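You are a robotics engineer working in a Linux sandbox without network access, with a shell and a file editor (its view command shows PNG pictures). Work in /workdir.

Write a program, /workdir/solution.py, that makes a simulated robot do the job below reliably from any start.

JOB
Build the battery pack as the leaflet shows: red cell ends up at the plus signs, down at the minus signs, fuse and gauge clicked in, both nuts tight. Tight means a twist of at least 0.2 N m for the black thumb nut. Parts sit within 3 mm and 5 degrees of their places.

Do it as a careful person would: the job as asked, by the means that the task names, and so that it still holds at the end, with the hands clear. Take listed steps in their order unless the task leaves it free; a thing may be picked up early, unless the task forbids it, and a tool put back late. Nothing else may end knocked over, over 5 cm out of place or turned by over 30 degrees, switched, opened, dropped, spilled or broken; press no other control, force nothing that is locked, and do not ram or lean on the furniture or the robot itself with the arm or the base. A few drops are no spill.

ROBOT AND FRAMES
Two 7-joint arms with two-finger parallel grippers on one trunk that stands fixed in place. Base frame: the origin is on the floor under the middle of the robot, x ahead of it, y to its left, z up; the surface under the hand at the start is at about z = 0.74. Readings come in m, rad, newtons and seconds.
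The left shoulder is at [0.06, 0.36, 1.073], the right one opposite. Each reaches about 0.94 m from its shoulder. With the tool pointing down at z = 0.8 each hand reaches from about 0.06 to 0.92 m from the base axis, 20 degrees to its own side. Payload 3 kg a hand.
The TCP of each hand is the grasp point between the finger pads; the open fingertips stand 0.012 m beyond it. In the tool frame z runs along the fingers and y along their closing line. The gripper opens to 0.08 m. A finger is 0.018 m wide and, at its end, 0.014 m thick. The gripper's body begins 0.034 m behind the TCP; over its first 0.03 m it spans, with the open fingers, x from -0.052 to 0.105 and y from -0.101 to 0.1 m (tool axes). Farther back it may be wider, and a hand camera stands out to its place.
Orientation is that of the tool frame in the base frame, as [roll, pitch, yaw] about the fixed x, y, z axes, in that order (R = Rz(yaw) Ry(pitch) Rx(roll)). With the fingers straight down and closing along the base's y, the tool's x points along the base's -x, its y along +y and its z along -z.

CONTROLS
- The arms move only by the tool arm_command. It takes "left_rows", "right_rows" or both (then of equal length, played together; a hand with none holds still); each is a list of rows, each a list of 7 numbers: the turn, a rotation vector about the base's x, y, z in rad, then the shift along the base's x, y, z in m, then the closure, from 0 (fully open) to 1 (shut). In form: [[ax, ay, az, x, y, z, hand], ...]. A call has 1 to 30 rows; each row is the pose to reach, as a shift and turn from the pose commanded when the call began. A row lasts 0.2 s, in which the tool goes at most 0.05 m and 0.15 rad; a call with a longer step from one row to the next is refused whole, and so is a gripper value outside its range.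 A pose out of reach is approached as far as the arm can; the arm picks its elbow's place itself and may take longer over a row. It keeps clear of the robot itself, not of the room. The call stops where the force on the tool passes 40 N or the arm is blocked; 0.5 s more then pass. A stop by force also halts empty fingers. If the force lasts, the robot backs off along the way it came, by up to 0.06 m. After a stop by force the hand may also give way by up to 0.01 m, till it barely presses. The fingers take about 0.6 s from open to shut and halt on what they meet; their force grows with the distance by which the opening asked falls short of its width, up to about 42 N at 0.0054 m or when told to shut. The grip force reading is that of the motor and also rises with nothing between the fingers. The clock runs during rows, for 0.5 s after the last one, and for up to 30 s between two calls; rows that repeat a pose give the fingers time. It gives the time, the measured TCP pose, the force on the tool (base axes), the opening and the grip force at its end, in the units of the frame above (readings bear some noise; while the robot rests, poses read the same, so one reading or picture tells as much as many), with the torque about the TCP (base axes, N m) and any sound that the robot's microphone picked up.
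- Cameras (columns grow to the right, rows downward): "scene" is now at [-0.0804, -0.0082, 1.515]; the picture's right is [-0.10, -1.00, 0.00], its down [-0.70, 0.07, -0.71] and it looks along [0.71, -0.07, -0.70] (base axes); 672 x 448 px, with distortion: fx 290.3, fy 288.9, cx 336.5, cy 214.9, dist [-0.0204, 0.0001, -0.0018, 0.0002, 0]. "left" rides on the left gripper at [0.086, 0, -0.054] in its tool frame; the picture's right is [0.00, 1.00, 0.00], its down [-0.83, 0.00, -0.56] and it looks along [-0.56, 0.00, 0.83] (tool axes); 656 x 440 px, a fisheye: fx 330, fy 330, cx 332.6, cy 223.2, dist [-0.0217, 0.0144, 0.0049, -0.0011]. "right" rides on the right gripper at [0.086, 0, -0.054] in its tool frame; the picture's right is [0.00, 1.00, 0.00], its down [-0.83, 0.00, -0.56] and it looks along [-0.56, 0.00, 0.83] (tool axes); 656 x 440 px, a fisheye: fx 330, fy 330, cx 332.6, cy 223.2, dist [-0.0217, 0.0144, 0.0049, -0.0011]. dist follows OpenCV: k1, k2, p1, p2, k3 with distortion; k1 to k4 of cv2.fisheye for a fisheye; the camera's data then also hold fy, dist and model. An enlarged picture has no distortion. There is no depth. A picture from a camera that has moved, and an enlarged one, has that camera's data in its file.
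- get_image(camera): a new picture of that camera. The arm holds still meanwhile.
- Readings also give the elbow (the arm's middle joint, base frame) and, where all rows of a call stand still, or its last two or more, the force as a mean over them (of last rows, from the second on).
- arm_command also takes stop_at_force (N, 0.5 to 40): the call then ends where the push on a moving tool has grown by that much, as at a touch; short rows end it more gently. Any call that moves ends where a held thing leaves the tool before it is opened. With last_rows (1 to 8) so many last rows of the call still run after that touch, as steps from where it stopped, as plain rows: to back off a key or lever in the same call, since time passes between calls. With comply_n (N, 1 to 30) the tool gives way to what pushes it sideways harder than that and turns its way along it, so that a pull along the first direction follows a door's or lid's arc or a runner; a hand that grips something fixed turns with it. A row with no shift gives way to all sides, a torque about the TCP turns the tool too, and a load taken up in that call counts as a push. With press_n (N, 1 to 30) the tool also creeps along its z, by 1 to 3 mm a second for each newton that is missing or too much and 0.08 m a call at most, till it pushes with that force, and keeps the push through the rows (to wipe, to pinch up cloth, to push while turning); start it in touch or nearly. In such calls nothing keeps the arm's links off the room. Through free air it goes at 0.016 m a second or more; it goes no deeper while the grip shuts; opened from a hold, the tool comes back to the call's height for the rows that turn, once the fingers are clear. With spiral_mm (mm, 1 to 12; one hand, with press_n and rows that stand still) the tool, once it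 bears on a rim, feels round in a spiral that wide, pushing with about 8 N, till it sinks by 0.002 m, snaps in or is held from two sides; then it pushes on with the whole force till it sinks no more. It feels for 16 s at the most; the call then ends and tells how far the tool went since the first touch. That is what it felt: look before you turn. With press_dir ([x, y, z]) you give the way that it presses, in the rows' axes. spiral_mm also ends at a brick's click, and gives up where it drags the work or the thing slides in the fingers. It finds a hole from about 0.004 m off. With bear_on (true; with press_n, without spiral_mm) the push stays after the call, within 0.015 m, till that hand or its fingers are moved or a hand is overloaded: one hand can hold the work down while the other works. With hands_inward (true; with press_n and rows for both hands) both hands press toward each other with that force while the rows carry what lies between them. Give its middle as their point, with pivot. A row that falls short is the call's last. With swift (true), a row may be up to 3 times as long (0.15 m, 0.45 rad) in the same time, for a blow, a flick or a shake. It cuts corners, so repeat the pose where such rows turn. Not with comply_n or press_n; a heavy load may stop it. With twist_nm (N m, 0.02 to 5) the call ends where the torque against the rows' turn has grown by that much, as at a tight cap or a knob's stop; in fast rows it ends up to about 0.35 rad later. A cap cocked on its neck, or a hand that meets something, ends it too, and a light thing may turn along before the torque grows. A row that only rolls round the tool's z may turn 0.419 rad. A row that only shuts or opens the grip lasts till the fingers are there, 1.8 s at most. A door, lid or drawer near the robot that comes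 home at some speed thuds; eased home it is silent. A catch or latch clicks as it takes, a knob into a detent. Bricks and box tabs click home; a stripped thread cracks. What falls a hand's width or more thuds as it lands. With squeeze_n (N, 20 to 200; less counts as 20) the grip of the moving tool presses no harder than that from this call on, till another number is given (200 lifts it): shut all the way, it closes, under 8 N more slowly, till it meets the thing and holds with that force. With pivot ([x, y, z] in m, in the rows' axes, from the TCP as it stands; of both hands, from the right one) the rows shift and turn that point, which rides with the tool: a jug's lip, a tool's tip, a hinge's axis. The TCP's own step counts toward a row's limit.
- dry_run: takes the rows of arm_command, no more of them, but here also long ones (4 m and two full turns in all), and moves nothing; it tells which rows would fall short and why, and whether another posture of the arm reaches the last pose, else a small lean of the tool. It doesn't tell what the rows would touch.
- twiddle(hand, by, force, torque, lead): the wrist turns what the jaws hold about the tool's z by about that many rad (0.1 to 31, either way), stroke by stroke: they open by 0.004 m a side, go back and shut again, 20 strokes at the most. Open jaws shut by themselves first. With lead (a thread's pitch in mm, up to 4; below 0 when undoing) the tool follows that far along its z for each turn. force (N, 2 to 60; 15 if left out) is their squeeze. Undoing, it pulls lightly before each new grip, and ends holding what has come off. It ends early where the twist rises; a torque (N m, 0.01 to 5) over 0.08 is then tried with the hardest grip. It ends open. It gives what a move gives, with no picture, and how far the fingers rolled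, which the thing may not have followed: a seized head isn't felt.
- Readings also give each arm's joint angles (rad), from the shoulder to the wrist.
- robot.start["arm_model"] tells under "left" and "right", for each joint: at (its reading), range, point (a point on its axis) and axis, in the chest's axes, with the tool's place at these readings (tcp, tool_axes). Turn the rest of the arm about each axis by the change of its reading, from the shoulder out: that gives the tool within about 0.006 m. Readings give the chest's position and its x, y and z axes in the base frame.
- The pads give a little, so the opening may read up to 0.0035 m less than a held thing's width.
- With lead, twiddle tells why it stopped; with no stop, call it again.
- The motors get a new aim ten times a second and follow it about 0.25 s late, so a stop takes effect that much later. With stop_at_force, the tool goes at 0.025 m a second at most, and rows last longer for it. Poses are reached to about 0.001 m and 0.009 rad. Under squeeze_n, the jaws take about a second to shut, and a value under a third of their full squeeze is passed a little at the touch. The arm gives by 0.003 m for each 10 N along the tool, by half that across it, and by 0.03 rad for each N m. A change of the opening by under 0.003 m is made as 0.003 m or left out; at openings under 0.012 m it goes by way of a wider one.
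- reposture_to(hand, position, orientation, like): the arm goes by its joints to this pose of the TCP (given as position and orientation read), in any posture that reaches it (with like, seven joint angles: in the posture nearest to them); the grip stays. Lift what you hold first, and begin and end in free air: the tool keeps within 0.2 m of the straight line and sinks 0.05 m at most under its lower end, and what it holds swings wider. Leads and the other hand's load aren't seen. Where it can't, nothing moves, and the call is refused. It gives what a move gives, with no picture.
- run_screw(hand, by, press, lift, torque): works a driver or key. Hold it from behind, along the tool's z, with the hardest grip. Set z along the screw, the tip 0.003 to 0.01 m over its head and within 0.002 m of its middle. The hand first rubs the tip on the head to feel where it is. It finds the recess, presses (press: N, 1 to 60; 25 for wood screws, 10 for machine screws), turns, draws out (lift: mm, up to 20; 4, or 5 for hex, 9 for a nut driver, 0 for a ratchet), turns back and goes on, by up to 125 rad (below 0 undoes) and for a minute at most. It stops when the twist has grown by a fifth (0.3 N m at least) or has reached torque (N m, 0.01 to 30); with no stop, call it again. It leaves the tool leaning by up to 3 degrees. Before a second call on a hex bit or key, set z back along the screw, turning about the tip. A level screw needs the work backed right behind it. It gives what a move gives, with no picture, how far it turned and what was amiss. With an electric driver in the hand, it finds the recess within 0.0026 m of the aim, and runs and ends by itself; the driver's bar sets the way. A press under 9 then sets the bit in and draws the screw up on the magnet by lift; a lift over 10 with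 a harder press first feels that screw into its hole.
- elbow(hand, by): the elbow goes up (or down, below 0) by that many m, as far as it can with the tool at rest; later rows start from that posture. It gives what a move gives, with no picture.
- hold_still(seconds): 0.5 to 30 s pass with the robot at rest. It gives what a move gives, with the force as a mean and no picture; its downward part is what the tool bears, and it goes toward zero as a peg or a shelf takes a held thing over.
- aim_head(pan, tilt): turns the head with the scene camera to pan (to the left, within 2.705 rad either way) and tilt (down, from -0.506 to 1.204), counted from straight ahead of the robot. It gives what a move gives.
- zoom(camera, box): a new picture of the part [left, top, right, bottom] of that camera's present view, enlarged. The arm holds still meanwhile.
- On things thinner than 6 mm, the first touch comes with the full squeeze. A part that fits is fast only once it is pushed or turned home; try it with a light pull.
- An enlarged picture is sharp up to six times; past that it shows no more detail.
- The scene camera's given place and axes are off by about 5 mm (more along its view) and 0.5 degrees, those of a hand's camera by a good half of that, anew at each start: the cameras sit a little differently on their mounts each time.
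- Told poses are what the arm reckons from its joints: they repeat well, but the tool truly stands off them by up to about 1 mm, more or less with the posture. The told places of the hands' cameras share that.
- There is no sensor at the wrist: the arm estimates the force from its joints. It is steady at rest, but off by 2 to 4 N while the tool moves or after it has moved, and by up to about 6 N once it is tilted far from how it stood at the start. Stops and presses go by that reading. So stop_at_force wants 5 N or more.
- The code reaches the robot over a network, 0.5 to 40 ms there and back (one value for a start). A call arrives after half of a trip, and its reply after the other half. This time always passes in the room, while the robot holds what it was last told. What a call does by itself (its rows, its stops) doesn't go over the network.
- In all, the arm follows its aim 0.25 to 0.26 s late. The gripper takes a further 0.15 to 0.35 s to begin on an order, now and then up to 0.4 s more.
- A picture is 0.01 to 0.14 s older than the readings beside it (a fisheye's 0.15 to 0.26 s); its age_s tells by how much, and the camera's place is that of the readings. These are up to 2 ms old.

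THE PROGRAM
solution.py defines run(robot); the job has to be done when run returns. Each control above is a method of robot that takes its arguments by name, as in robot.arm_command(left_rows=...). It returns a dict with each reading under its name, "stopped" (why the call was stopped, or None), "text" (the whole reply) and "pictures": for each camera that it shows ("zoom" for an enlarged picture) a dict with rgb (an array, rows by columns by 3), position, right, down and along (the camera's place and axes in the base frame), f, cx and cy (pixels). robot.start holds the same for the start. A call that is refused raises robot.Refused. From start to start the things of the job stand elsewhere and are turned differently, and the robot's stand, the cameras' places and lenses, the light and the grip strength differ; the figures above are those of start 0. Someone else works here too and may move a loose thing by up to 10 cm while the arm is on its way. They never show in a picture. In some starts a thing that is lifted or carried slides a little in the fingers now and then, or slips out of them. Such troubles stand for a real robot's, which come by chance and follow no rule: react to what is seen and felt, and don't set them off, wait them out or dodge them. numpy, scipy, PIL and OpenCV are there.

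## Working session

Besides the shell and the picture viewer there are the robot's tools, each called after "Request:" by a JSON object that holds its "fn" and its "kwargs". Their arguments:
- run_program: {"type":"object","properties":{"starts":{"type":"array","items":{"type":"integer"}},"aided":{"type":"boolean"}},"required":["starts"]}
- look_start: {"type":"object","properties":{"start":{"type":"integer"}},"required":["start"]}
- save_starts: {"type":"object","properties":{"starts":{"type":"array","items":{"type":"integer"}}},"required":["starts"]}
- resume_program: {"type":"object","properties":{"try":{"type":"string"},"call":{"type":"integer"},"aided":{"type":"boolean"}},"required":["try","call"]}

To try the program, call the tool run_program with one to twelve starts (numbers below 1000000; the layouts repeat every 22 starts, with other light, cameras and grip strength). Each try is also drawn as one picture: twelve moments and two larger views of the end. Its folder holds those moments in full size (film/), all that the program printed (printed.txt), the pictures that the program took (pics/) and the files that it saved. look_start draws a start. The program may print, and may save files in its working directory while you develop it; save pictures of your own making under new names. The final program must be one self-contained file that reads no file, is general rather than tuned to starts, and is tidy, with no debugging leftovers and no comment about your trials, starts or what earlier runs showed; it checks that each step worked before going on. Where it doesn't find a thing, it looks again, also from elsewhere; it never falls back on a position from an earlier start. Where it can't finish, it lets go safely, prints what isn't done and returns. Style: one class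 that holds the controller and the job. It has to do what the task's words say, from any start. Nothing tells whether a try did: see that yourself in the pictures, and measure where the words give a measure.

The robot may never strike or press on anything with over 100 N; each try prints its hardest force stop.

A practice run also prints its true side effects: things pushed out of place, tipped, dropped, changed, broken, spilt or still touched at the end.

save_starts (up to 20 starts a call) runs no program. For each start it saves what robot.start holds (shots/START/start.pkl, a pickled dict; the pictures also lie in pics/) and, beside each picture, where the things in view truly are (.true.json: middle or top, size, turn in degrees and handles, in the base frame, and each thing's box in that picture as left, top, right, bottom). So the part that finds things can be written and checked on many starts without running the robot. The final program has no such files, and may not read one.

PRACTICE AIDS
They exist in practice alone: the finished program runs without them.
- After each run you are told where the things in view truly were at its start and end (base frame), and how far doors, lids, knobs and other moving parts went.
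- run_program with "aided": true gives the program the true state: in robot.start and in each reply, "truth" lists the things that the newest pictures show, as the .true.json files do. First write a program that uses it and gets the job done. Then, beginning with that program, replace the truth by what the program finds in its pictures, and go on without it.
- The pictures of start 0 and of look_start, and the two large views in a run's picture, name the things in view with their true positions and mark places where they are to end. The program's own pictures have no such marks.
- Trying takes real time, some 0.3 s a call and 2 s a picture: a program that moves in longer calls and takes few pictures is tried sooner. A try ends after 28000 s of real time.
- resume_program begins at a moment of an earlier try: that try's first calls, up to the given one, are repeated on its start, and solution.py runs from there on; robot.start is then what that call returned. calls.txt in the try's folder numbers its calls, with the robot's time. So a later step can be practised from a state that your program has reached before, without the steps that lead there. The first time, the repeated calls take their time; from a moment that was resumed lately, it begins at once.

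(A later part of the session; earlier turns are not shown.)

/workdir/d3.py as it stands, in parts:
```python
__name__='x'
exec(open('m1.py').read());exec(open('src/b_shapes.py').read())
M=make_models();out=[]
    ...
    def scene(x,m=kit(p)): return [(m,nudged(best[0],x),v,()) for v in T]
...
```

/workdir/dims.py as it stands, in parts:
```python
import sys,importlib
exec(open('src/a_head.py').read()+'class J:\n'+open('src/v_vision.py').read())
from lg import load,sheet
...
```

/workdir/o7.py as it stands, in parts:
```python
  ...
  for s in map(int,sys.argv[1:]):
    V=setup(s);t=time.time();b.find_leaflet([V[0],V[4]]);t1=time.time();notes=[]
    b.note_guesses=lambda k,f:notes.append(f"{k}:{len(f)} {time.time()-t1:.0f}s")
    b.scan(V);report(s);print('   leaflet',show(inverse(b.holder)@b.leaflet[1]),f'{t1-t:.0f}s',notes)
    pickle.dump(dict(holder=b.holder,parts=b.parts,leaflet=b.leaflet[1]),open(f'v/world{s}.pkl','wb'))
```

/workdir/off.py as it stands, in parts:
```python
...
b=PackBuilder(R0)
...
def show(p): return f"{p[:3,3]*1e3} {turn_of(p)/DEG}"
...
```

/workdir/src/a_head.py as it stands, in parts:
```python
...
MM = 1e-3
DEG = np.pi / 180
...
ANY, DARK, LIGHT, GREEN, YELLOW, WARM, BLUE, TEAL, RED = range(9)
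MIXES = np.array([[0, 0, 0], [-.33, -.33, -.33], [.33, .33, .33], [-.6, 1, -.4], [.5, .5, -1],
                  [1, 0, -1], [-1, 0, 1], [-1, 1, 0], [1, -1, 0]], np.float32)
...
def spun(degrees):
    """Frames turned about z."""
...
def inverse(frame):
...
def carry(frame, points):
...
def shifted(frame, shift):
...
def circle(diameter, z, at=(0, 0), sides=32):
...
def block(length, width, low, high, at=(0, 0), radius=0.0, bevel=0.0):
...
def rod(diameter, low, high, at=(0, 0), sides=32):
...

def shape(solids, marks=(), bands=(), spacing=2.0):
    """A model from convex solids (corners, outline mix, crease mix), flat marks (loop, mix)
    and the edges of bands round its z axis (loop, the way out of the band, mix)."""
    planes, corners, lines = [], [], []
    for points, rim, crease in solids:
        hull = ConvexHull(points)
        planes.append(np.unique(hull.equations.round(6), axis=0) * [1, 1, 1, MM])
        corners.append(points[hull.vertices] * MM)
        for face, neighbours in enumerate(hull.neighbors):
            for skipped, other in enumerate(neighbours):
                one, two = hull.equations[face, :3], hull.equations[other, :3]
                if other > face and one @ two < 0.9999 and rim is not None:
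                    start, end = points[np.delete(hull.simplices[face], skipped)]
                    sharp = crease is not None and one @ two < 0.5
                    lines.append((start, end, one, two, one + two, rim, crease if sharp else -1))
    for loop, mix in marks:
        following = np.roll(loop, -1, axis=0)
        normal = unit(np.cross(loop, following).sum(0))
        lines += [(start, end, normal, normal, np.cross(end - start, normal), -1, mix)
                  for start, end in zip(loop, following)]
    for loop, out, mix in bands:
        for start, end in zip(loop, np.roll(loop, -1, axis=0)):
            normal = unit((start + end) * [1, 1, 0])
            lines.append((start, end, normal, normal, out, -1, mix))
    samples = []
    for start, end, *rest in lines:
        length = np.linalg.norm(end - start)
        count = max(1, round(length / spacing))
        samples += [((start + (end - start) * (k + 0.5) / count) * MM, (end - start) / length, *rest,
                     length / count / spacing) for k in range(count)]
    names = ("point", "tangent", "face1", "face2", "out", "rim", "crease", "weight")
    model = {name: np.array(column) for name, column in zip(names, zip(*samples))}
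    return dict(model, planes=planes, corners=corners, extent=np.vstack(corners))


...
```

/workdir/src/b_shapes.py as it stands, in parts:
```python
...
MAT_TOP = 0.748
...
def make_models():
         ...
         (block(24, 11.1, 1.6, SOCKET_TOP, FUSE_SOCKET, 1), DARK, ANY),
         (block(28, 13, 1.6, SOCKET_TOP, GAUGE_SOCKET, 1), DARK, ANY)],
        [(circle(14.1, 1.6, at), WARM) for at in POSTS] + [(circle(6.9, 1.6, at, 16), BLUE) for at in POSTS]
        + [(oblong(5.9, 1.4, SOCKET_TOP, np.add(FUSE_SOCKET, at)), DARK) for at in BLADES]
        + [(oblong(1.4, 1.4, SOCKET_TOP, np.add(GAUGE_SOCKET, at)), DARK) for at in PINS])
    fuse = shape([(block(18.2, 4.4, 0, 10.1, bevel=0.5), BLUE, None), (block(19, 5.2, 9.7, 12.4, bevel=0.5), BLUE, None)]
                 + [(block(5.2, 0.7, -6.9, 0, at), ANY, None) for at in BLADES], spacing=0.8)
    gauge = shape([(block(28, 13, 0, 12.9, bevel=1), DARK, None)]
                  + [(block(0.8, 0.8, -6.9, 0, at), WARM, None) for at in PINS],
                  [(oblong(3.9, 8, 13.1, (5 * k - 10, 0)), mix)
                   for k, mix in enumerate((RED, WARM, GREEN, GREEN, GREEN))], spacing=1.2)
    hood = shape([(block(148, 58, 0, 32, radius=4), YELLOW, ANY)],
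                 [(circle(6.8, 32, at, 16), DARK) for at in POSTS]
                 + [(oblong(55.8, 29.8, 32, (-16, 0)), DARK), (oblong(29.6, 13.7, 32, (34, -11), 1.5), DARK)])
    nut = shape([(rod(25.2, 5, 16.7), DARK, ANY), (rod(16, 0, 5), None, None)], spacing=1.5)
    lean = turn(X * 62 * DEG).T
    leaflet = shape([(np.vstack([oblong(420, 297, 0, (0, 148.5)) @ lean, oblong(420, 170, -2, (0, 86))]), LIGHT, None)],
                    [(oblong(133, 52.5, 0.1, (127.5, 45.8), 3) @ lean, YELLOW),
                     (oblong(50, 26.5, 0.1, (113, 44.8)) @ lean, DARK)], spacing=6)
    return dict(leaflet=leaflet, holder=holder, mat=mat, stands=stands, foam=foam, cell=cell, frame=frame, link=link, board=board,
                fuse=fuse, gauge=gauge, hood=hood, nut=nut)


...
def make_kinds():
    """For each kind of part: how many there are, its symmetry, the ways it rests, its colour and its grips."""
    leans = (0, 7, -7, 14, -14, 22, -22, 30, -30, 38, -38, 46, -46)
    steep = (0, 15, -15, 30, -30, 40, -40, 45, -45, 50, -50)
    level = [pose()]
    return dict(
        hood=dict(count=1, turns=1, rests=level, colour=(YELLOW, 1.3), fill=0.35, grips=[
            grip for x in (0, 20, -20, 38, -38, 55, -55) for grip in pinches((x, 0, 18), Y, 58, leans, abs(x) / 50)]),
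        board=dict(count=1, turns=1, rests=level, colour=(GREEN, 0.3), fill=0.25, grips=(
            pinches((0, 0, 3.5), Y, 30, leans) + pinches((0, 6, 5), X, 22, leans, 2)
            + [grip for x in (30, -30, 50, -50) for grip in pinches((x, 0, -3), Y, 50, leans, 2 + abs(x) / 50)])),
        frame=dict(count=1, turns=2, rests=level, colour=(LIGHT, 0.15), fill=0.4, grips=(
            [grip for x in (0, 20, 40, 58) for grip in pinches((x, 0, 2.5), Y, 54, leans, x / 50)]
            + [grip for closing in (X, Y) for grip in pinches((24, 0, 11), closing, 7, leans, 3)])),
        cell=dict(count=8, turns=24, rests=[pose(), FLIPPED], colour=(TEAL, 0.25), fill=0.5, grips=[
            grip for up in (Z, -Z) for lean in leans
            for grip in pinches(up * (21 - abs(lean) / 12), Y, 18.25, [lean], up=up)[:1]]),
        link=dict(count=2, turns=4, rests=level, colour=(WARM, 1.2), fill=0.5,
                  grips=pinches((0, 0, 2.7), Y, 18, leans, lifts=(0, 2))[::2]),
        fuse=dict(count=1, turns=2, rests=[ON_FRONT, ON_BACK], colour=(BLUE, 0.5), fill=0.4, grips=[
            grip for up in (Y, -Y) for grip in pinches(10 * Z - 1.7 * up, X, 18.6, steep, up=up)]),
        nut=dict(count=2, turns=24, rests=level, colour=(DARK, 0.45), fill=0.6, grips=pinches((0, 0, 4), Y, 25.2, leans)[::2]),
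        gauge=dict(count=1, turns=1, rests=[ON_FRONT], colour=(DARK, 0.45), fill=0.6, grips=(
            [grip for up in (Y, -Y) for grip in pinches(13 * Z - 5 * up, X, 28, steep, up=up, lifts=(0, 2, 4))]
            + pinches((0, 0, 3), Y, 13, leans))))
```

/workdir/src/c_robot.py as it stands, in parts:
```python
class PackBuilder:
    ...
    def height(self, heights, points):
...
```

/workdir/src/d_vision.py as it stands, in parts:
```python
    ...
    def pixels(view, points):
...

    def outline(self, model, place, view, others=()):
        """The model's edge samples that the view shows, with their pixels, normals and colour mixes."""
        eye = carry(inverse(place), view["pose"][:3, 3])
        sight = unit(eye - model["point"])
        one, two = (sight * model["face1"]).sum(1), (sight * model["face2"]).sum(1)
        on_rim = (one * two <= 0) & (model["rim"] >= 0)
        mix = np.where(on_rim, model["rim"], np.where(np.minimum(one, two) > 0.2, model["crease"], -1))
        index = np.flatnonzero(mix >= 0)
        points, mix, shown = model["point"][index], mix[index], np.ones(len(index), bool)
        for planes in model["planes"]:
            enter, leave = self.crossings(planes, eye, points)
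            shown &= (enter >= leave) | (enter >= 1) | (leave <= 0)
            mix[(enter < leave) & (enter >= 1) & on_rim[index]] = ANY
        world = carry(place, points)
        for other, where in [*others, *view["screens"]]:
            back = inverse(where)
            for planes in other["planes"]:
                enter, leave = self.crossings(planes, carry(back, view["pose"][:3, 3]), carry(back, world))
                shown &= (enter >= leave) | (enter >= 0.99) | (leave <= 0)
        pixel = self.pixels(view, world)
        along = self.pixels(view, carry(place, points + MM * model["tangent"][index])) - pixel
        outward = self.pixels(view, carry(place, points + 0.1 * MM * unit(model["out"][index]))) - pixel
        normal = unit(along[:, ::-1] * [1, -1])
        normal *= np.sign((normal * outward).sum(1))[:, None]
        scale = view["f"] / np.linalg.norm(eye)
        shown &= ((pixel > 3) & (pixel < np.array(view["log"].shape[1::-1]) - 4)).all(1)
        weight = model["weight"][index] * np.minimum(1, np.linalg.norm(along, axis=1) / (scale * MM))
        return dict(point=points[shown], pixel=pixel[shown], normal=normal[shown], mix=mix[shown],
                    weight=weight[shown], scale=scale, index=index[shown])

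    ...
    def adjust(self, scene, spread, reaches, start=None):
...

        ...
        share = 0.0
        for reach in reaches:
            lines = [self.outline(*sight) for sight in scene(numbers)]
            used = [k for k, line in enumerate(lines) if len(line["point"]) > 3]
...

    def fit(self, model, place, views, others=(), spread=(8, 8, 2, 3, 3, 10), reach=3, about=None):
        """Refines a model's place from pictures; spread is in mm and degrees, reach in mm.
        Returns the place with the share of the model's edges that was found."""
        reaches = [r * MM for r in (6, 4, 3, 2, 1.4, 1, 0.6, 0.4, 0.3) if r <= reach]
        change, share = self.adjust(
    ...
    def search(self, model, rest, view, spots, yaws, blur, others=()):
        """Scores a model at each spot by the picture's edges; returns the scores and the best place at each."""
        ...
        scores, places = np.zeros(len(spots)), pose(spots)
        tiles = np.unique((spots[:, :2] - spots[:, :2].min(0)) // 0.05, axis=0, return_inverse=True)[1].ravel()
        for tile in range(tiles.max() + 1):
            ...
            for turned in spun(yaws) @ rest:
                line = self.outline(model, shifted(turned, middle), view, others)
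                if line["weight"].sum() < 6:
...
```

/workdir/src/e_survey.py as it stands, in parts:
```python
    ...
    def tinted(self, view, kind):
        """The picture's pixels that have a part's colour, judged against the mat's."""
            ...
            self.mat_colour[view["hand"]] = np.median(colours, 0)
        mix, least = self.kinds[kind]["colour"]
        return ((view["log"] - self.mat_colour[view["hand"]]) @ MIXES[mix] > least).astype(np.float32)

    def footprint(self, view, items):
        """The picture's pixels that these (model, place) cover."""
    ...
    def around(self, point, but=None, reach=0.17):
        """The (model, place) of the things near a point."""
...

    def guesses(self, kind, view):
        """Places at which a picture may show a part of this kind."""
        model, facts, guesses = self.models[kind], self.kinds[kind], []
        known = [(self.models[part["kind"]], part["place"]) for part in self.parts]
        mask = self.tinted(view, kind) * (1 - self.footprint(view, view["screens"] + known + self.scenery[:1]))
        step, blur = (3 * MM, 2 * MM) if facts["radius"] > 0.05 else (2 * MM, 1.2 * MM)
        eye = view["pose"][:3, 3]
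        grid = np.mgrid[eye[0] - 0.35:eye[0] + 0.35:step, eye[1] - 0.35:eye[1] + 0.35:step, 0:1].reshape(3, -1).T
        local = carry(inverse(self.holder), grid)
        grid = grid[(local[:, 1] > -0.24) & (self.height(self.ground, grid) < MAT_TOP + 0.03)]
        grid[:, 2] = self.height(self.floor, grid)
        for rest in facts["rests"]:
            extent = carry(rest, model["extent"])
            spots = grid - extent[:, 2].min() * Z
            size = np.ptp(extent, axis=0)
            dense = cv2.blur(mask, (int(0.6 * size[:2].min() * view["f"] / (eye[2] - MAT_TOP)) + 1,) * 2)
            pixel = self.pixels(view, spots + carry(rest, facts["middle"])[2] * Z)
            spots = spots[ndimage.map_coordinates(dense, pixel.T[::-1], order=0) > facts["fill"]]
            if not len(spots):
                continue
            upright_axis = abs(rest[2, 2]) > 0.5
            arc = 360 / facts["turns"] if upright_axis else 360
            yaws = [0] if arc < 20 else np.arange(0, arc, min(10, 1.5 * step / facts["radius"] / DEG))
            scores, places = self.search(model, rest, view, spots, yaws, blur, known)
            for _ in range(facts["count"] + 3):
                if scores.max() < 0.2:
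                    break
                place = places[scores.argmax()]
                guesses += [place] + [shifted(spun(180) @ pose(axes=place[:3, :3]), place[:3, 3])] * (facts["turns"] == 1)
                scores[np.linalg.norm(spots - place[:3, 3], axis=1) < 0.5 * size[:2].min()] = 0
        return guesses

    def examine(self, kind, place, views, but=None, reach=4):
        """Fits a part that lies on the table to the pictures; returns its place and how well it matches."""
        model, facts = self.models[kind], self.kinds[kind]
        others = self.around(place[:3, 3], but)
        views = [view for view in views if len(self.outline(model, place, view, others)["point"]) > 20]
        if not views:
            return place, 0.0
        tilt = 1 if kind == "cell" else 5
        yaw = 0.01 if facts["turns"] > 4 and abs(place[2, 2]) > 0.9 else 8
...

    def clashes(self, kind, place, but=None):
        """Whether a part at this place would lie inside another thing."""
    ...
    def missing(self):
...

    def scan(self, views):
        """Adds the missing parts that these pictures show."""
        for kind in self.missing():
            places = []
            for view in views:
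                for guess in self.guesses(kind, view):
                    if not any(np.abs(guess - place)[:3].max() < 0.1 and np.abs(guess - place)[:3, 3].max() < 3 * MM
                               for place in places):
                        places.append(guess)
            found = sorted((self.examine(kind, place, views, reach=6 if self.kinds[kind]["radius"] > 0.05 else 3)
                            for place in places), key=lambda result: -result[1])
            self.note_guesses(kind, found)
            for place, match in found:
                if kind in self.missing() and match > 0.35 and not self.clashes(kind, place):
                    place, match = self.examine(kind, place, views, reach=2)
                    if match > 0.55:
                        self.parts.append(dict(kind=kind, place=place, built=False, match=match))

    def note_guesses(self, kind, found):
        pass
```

View /workdir/v/a.png

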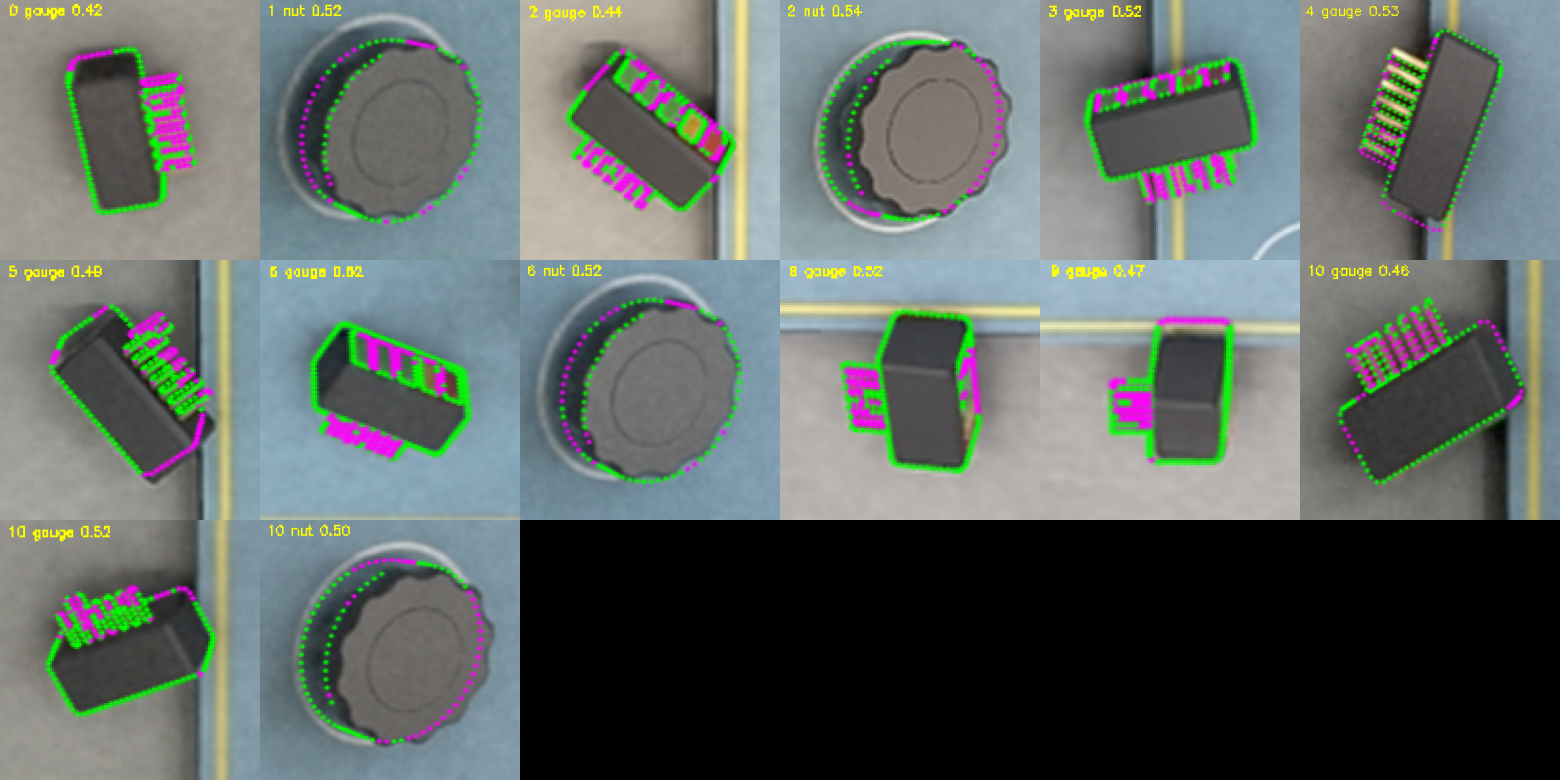

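```bash
cd /workdir; python3 - <<'EOF'
s=open('src/a_head.py').read()
s=s.replace('''                    lines.append((start, end, one, two, one + two, rim, crease if sharp else -1))''','''                    lines.append((start, end, one, two, one + two, rim, crease if sharp else -1, girth(points)))''')
s=s.replace('''np.cross(end - start, normal), -1, mix)''','''np.cross(end - start, normal), -1, mix, girth(loop))''')
s=s.replace('''normal, normal, out, -1, mix))''','''normal, normal, out, -1, mix, girth(loop)))''')
s=s.replace('''"rim", "crease", "weight")''','''"rim", "crease", "girth", "weight")''')
s=s.replace('''def shape(solids''','''def girth(points):
    return np.median(np.ptp(points, axis=0)) * MM


def shape(solids''')
open('src/a_head.py','w').write(s)
s=open('src/d_vision.py').read()
s=s.replace("def outline(self, model, place, view, others=()):","def outline(self, model, place, view, others=(), least=0.0):")
s=s.replace('''        """The model's edge samples that the view shows, with their pixels, normals and colour mixes."""
        eye = carry(inverse(place), view["pose"][:3, 3])
''','''        """The model's edge samples that the view shows, with their pixels, normals and colour mixes.

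        Details narrower than least, or than a few pixels, are left out."""
        eye = carry(inverse(place), view["pose"][:3, 3])
        scale = view["f"] / np.linalg.norm(eye)
''')
s=s.replace("        index = np.flatnonzero(mix >= 0)\n","        index = np.flatnonzero((mix >= 0) & (model[\"girth\"] > max(least, 3 / scale)))\n")
s=s.replace('''        scale = view["f"] / np.linalg.norm(eye)
        shown &=''','''        shown &=''')
s=s.replace("weight=weight[shown], scale=scale, index=index[shown])","weight=weight[shown], scale=scale, seen=weight[shown].sum() / (weight[own].sum() + 1e-9))")
s=s.replace("        world = carry(place, points)\n","        world, own = carry(place, points), shown.copy()\n")
s=s.replace("lines = [self.outline(*sight) for sight in scene(numbers)]","lines = [self.outline(*sight, least=0.7 * reach) for sight in scene(numbers)]")
s=s.replace("reach=3, about=None):","reach=3, about=None, finest=0.3):").replace("if r <= reach]","if finest <= r <= reach]")
s=s.replace("shifted(turned, middle), view, others)","shifted(turned, middle), view, others, 2 * blur)")
s=s.replace("// 0.05, axis=0","// 0.07, axis=0")
open('src/d_vision.py','w').write(s)

s=open('src/b_shapes.py').read()
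import re
for old,new in [("colour=(YELLOW, 1.3), fill=0.35","colour=((0.5, 0.5, -1), 0.8, 0.4)"),("colour=(GREEN, 0.3), fill=0.25","colour=((-0.6, 1, -0.4), 0.14, 0.25)"),
  ("colour=(LIGHT, 0.15), fill=0.4","colour=((1, 0, 0), 0.3, 0.35)"),("colour=(TEAL, 0.25), fill=0.5","colour=((-1, 1, 0), 0.2, 0.1)"),
  ("colour=(WARM, 1.2), fill=0.5","colour=((1, 0, -1), 0.6, 0.35)"),("colour=(BLUE, 0.5), fill=0.4","colour=((-1, 0, 1), 0.25, 0.25)"),("colour=(DARK, 0.45), fill=0.6","colour=((0, -0.5, -0.5), 0.45, 0.5)")]:
    assert old in s,old
    s=s.replace(old,new)
s=s.replace("(block(0.8, 0.8, -6.9, 0, at), WARM, None)","(block(0.8, 0.8, -6.9, 0, at), ANY, None)")
s=s.replace("nut = shape([(rod(25.2, 5, 16.7), DARK, ANY), (rod(16, 0, 5), None, None)], spacing=1.5)","nut = shape([(rod(25.2, 5, 17), DARK, ANY), (rod(16, 0, 5), None, None)], [(circle(14.8, 17), DARK)], spacing=1.5)")
open('src/b_shapes.py','w').write(s)

s=open('src/e_survey.py').read()
s=s.replace('''        mix, least = self.kinds[kind]["colour"]
        return ((view["log"] - self.mat_colour[view["hand"]]) @ MIXES[mix] > least).astype(np.float32)''','''        mix, least, _ = self.kinds[kind]["colour"]
        return ((view["log"] - self.mat_colour[view["hand"]]) @ np.float32(mix) > least).astype(np.float32)''')
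i=s.index("    def guesses");j=s.index("    def clashes");k=s.index("    def scan")
s=s[:i]+'''    def guesses(self, kind, view):
        """Places at which a picture may show a part of this kind."""
        model, facts, guesses = self.models[kind], self.kinds[kind], []
        known = [(self.models[part["kind"]], part["place"]) for part in self.parts]
        mask = self.tinted(view, kind) * (1 - self.footprint(view, view["screens"] + known + self.scenery[:1]))
        step = 4 * MM if facts["radius"] > 0.05 else 2 * MM
        eye = view["pose"][:3, 3]
        grid = np.mgrid[eye[0] - 0.4:eye[0] + 0.4:step, eye[1] - 0.4:eye[1] + 0.4:step, 0:1].reshape(3, -1).T
        grid = grid[(carry(inverse(self.holder), grid)[:, 1] > -0.23) & (self.height(self.ground, grid) < MAT_TOP + 0.03)]
        grid[:, 2] = self.height(self.floor, grid)
        for rest in facts["rests"]:
            extent = carry(rest, model["extent"])
            spots, width = grid - extent[:, 2].min() * Z, np.ptp(extent, axis=0)[:2].min()
            dense = cv2.blur(mask, (int(width * view["f"] / (eye[2] - MAT_TOP)) + 1,) * 2)
            pixel = self.pixels(view, spots + carry(rest, facts["middle"])[2] * Z)
            spots = spots[ndimage.map_coordinates(dense, pixel.T[::-1], order=0) > facts["colour"][2]]
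            if not len(spots):
                continue
            arc = 360 / facts["turns"] if abs(rest[2, 2]) > 0.5 else 360
            yaws = [0] if arc < 20 else np.arange(0, arc, min(12, 1.5 * step / facts["radius"] / DEG))
            scores, places = self.search(model, rest, view, spots, yaws, 0.6 * step, known)
            for _ in range(facts["count"] + 2):
                if scores.max() < 0.25:
                    break
                place = places[scores.argmax()]
                guesses.append(place)
                if kind in ("hood", "board"):
                    guesses.append(place @ spun(180))
                scores[np.linalg.norm(spots - place[:3, 3], axis=1) < 0.6 * width] = 0
        return guesses

    def examine(self, kind, place, views, but=None, reach=4):
        """Fits a part that is at rest to the pictures; returns its place and how well it matches."""
        model, facts = self.models[kind], self.kinds[kind]
        others = self.around(place[:3, 3], but)
        small = facts["radius"] < 0.05 and len(views) == 1
        tilt = 0.05 if small else 5
        yaw = 0.01 if facts["turns"] > 4 and abs(place[2, 2]) > 0.9 else 8
        place, share = self.fit(model, place, views, others, (6, 6, 0.05 if small else 3, tilt, tilt, yaw), reach,
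                                finest=1 if kind == "nut" else 0.3)
        inside = [self.footprint(view, [(model, place)]) * (1 - self.footprint(view, others + view["screens"]))
                  for view in views]
        fill = sum((self.tinted(view, kind) * mask).sum() for view, mask in zip(views, inside)) / (
            1 + sum(mask.sum() for mask in inside))
        seen = max(self.outline(model, place, view, others)["seen"] for view in views)
        return place, share * min(1, fill / facts["colour"][2]) * min(1, 0.4 + 0.7 * seen) * (seen > 0.3)

'''+s[j:k]+'''    def scan(self, views):
        """Adds the missing parts that these pictures show."""
        for kind in self.missing():
            doubtful = []
            for view in sorted(views, key=lambda view: -self.tinted(view, kind).sum()):
                if kind in self.missing():
                    reach = 6 if self.kinds[kind]["radius"] > 0.05 else 3
                    doubtful += [(*self.examine(kind, guess, [view], reach=reach), view)
                                 for guess in self.guesses(kind, view)]
                    self.admit(kind, doubtful, 0.8)
            self.admit(kind, [(*self.examine(kind, place, [view], reach=2), view) for place, match, view in doubtful
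                              if match > 0.4 and kind in self.missing()], 0.58)

    def admit(self, kind, findings, least):
        for place, match, view in sorted(findings, key=lambda finding: -finding[1]):
            if match > least and kind in self.missing() and not self.clashes(kind, place):
                self.parts.append(dict(kind=kind, place=place, built=False, match=match))
        self.note_guesses(kind, findings)

    def note_guesses(self, kind, found):
        pass

'''
open('src/e_survey.py','w').write(s)
s=open('o7.py').read()
s=s.replace('''notes=[]
    b.note_guesses=lambda k,f:notes.append(f"{k}:{len(f)} {time.time()-t1:.0f}s")''','''notes={}
    b.note_guesses=lambda k,f:notes.update({k:round(time.time()-t1)})''').replace("print('   leaflet',show(inverse(b.holder)@b.leaflet[1]),f'{t1-t:.0f}s',notes)","print('   leaflet',(inverse(b.holder)@b.leaflet[1])[:3,3]*1e3,*notes.values())")
open('o7.py','w').write(s)
EOF
export OMP_NUM_THREADS=1; python3 o7.py 0 1 3 5 6 > v/o1.txt & python3 o7.py 2 4 7 8 9 10; wait; cat v/o1.txt
```

```text
2 ho0.98 bo0.87 fr0.90 ce0.75 ce0.73 ce0.72 ce0.70 ce0.70 ce0.69 ce0.63 li0.89 li0.91 fu0.88 ga0.65!!(7,-180) MISSING ['cell', 'nut']
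   leaflet [ 30.04 173.35  -4.48] 2 3 10 12 13 15 16 24
4 ho0.98 bo0.80 fr0.87 ce0.79 ce0.73 ce0.73 ce0.70 ce0.68 ce0.67 li0.96 li0.80 fu0.85 ga0.75!!(7,-1) MISSING ['cell', 'nut']
   leaflet [-27.21 189.67  -2.36] 2 5 7 10 11 12 13 19
7 ho0.98 bo0.92 fr0.83 ce0.72 ce0.71 ce0.71 ce0.69 ce0.66 ce0.64 ce0.61 li0.88 li0.88 fu0.89 ga0.96 MISSING ['cell', 'nut']
   leaflet [-15.01 163.62  -4.83] 2 5 11 13 14 15 16 20
8 ho0.98 bo0.90 fr0.84 ce0.79 ce0.76 ce0.70 ce0.69 ce0.68 ce0.65 li0.87 li0.86 fu0.83 ga0.97 MISSING ['cell', 'nut']
   leaflet [ 43.14 188.34  -5.  ] 1 3 18 21 21 23 24 25
9 ho0.81 bo0.92 fr0.91 ce0.77 ce0.77 ce0.75 ce0.72 ce0.72 ce0.68 ce0.58 li0.97 li0.80 fu0.86 MISSING ['cell', 'nut', 'gauge']
   leaflet [-82.82 184.66  -3.25] 2 3 10 12 13 14 15 22
10 ho0.97 bo0.84 fr0.85 ce0.81 ce0.75 ce0.73 ce0.73 ce0.70 ce0.66 ce0.60 li0.80 li0.95 fu0.92 ga0.69!!(4,-9) MISSING ['cell', 'nut']
   leaflet [-50.5  199.94  -4.78] 3 4 8 10 11 11 12 18
0 ho0.96 bo0.76 fr0.87 ce0.74 ce0.68 ce0.68 ce0.67 ce0.67 ce0.65 li0.95 li0.92 fu0.78 ga0.81 MISSING ['cell', 'nut']
   leaflet [ 81.27 188.71  -4.55] 2 6 16 19 20 22 23 31
1 ho0.98 bo0.78 fr0.86 ce0.77 ce0.75 ce0.70 ce0.69 ce0.69 ce0.68 ce0.65 li0.95 li0.83 fu0.71 ga0.91 MISSING ['cell', 'nut']
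   leaflet [ 44.11 191.12  -4.96] 2 6 11 13 14 16 17 18
3 ho0.98 bo0.82 fr0.90 ce0.76 ce0.72 ce0.71 ce0.70 ce0.68 ce0.67 li0.91 li0.95 fu0.78 ga0.88!!(7,-179) MISSING ['cell', 'nut']
   leaflet [ 19.71 190.05  -4.  ] 1 3 9 12 12 15 15 19
5 ho0.97 bo0.85 fr0.82 ce0.84 ce0.74 ce0.70 ce0.68 ce0.66 ce0.63 ce0.59 li0.86 li0.91 fu0.91 MISSING ['cell', 'nut', 'gauge']
   leaflet [-33.2  194.95  -7.37] 2 5 10 12 13 14 15 23
6 ho0.97 bo0.88 fr0.93 ce0.75 ce0.72 ce0.70 ce0.66 ce0.65 ce0.63 ce0.60 li0.86 li0.93 fu0.90 ga0.95!!(8,180) MISSING ['cell', 'nut']
   leaflet [  2.54 196.19  -2.57] 1 3 9 12 13 14 15 18
```

```bash
cd /workdir; ls; wc -l src/*; cat src/a_head.py
```

```text
build.py
d1.py
d2.py
d3.py
dev_tail.py
dims.py
e1.py
e2.py
e3.py
ex.py
g1.py
lg.py
m1.py
m2.py
m3.py
m4.py
mont.py
o1.py
o2.py
o3.py
o4.py
o5.py
o6.py
o7.py
o8.py
off.py
pics
runs
shots
solution.py
src
start0
surveys.pkl
t1.py
tr.py
tri.py
v
  172 src/a_head.py
  118 src/b_shapes.py
  280 src/c_robot.py
  154 src/d_vision.py
  179 src/e_survey.py
  903 total
"""Builds the battery pack of the leaflet with two arms, guided by shape models of its parts."""

import cv2
import numpy as np
from scipy import ndimage
from scipy.optimize import least_squares
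from scipy.spatial import ConvexHull
from scipy.spatial.transform import Rotation

MM = 1e-3
DEG = np.pi / 180
X, Y, Z = np.eye(3)
DOWN = np.diag([-1.0, 1.0, -1.0])

# An edge is sought where one of these mixes of log(R, G, B) falls from its inside to its outside.
ANY, DARK, LIGHT, GREEN, YELLOW, WARM, BLUE, TEAL, RED = range(9)
MIXES = np.array([[0, 0, 0], [-.33, -.33, -.33], [.33, .33, .33], [-.6, 1, -.4], [.5, .5, -1],
                  [1, 0, -1], [-1, 0, 1], [-1, 1, 0], [1, -1, 0]], np.float32)


def turn(vector):
    return Rotation.from_rotvec(vector).as_matrix()


def turn_of(matrix):
    return Rotation.from_matrix(matrix[..., :3, :3]).as_rotvec()


def pose(position=(0, 0, 0), axes=np.eye(3)):
    """One frame, or many if several positions or axes are given."""
    result = np.zeros(np.broadcast_shapes(np.shape(position)[:-1], np.shape(axes)[:-2]) + (4, 4))
    result[..., :3, :3], result[..., :3, 3], result[..., 3, 3] = axes, position, 1
    return result


def spun(degrees):
    """Frames turned about z."""
    return pose(axes=turn(np.multiply.outer(np.multiply(degrees, DEG), Z)))


def inverse(frame):
    return pose(-frame[:3, :3].T @ frame[:3, 3], frame[:3, :3].T)


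def carry(frame, points):
    if frame.ndim == 2:
        return points @ frame[:3, :3].T + frame[:3, 3]
    return points @ frame[:, :3, :3].transpose(0, 2, 1) + frame[:, None, :3, 3]


def shifted(frame, shift):
    return pose(frame[..., :3, 3] + shift, frame[..., :3, :3])


def nudged(frame, change, about=None):
    """The frame shifted by change[:3] and turned by change[3:], at its own origin or in the frame about."""
    about = pose(frame[:3, 3]) if about is None else about
    return about @ pose(change[:3], turn(change[3:])) @ inverse(about) @ frame


def spreads(values):
    """Shifts in mm and turns in degrees, three of each by turns, in m and rad."""
    return np.multiply(values, np.resize(np.repeat([MM, DEG], 3), len(values)))


def unit(vectors):
    return vectors / (np.linalg.norm(vectors, axis=-1, keepdims=True) + 1e-12)


def oblong(length, width, z, at=(0, 0), radius=0.0):
    """A level rectangle with round corners, counterclockwise, in mm."""
    points = []
    for quarter, corner in enumerate([(1, 1), (-1, 1), (-1, -1), (1, -1)]):
        middle = np.add(at, np.multiply(corner, (length / 2 - radius, width / 2 - radius)))
        for angle in (quarter + np.linspace(0, 1, 4 if radius else 1)) * np.pi / 2:
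            points.append([*(middle + radius * np.array([np.cos(angle), np.sin(angle)])), z])
    return np.array(points)


def circle(diameter, z, at=(0, 0), sides=32):
    angle = np.arange(sides) * 2 * np.pi / sides
    return np.stack([at[0] + diameter / 2 * np.cos(angle), at[1] + diameter / 2 * np.sin(angle),
                     np.full(sides, z)], 1)


def block(length, width, low, high, at=(0, 0), radius=0.0, bevel=0.0):
    inner = (length - 2 * bevel, width - 2 * bevel)
    rings = [oblong(*inner, z, at, radius) for z in (low, high)]
    if bevel:
        rings += [oblong(*size, z, at) for z in (low + bevel, high - bevel)
                  for size in ((length, inner[1]), (inner[0], width))]
    return np.vstack(rings)


def rod(diameter, low, high, at=(0, 0), sides=32):
    return np.vstack([circle(diameter, z, at, sides) for z in (low, high)])


def upright(loop, y):
    """A level loop stood up on the wall at y, facing away from the origin."""
    stood = np.stack([loop[:, 0], np.full(len(loop), y), loop[:, 1]], 1)
    return stood if y < 0 else stood[::-1]


def girth(points):
    return np.median(np.ptp(points, axis=0)) * MM


def shape(solids, marks=(), bands=(), spacing=2.0):
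    """A model from convex solids (corners, outline mix, crease mix), flat marks (loop, mix)
    and the edges of bands round its z axis (loop, the way out of the band, mix)."""
    planes, corners, lines = [], [], []
    for points, rim, crease in solids:
        hull = ConvexHull(points)
        planes.append(np.unique(hull.equations.round(6), axis=0) * [1, 1, 1, MM])
        corners.append(points[hull.vertices] * MM)
        for face, neighbours in enumerate(hull.neighbors):
            for skipped, other in enumerate(neighbours):
                one, two = hull.equations[face, :3], hull.equations[other, :3]
                if other > face and one @ two < 0.9999 and rim is not None:
                    start, end = points[np.delete(hull.simplices[face], skipped)]
                    sharp = crease is not None and one @ two < 0.5
                    lines.append((start, end, one, two, one + two, rim, crease if sharp else -1, girth(points)))
    for loop, mix in marks:
        following = np.roll(loop, -1, axis=0)
        normal = unit(np.cross(loop, following).sum(0))
        lines += [(start, end, normal, normal, np.cross(end - start, normal), -1, mix, girth(loop))
                  for start, end in zip(loop, following)]
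    for loop, out, mix in bands:
        for start, end in zip(loop, np.roll(loop, -1, axis=0)):
            normal = unit((start + end) * [1, 1, 0])
            lines.append((start, end, normal, normal, out, -1, mix, girth(loop)))
    samples = []
    for start, end, *rest in lines:
        length = np.linalg.norm(end - start)
        count = max(1, round(length / spacing))
        samples += [((start + (end - start) * (k + 0.5) / count) * MM, (end - start) / length, *rest,
                     length / count / spacing) for k in range(count)]
    names = ("point", "tangent", "face1", "face2", "out", "rim", "crease", "girth", "weight")
    model = {name: np.array(column) for name, column in zip(names, zip(*samples))}
    return dict(model, planes=planes, corners=corners, extent=np.vstack(corners))


def skin(solids, spacing):
    """Points spread over the surfaces of convex solids (corners in m), their corners among them."""
    points = [np.vstack(solids)]
    for corners in solids:
        for a, b, c in corners[ConvexHull(corners).simplices]:
            count = int(2 * max(np.linalg.norm(side) for side in (b - a, c - a, c - b)) / spacing) + 1
            one, two = (share.ravel() / count for share in np.indices((count + 1, count + 1)))
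            points.append((a + one[:, None] * (b - a) + two[:, None] * (c - a))[one + two <= 1.001])
    points = np.vstack(points)
    first = np.unique(np.floor(points / spacing), axis=0, return_index=True)[1]
    return points[np.union1d(first, np.arange(sum(map(len, solids))))]




def attitude(swing, yaw):
    """Tool axes: straight down with that yaw, then leant by the level rotation vector swing."""
    return turn(swing) @ turn(np.multiply.outer(yaw, Z)) @ DOWN


def swing_and_yaw(tool):
    across = np.cross(-Z, tool[:3, 2])
    swing = unit(across) * np.arctan2(np.linalg.norm(across), -tool[2, 2])
    level = turn(-swing) @ tool[:3, :3] @ DOWN
    return swing, np.arctan2(level[1, 0], level[0, 0])


def wrapped(angle):
    return (angle + np.pi) % (2 * np.pi) - np.pi
```

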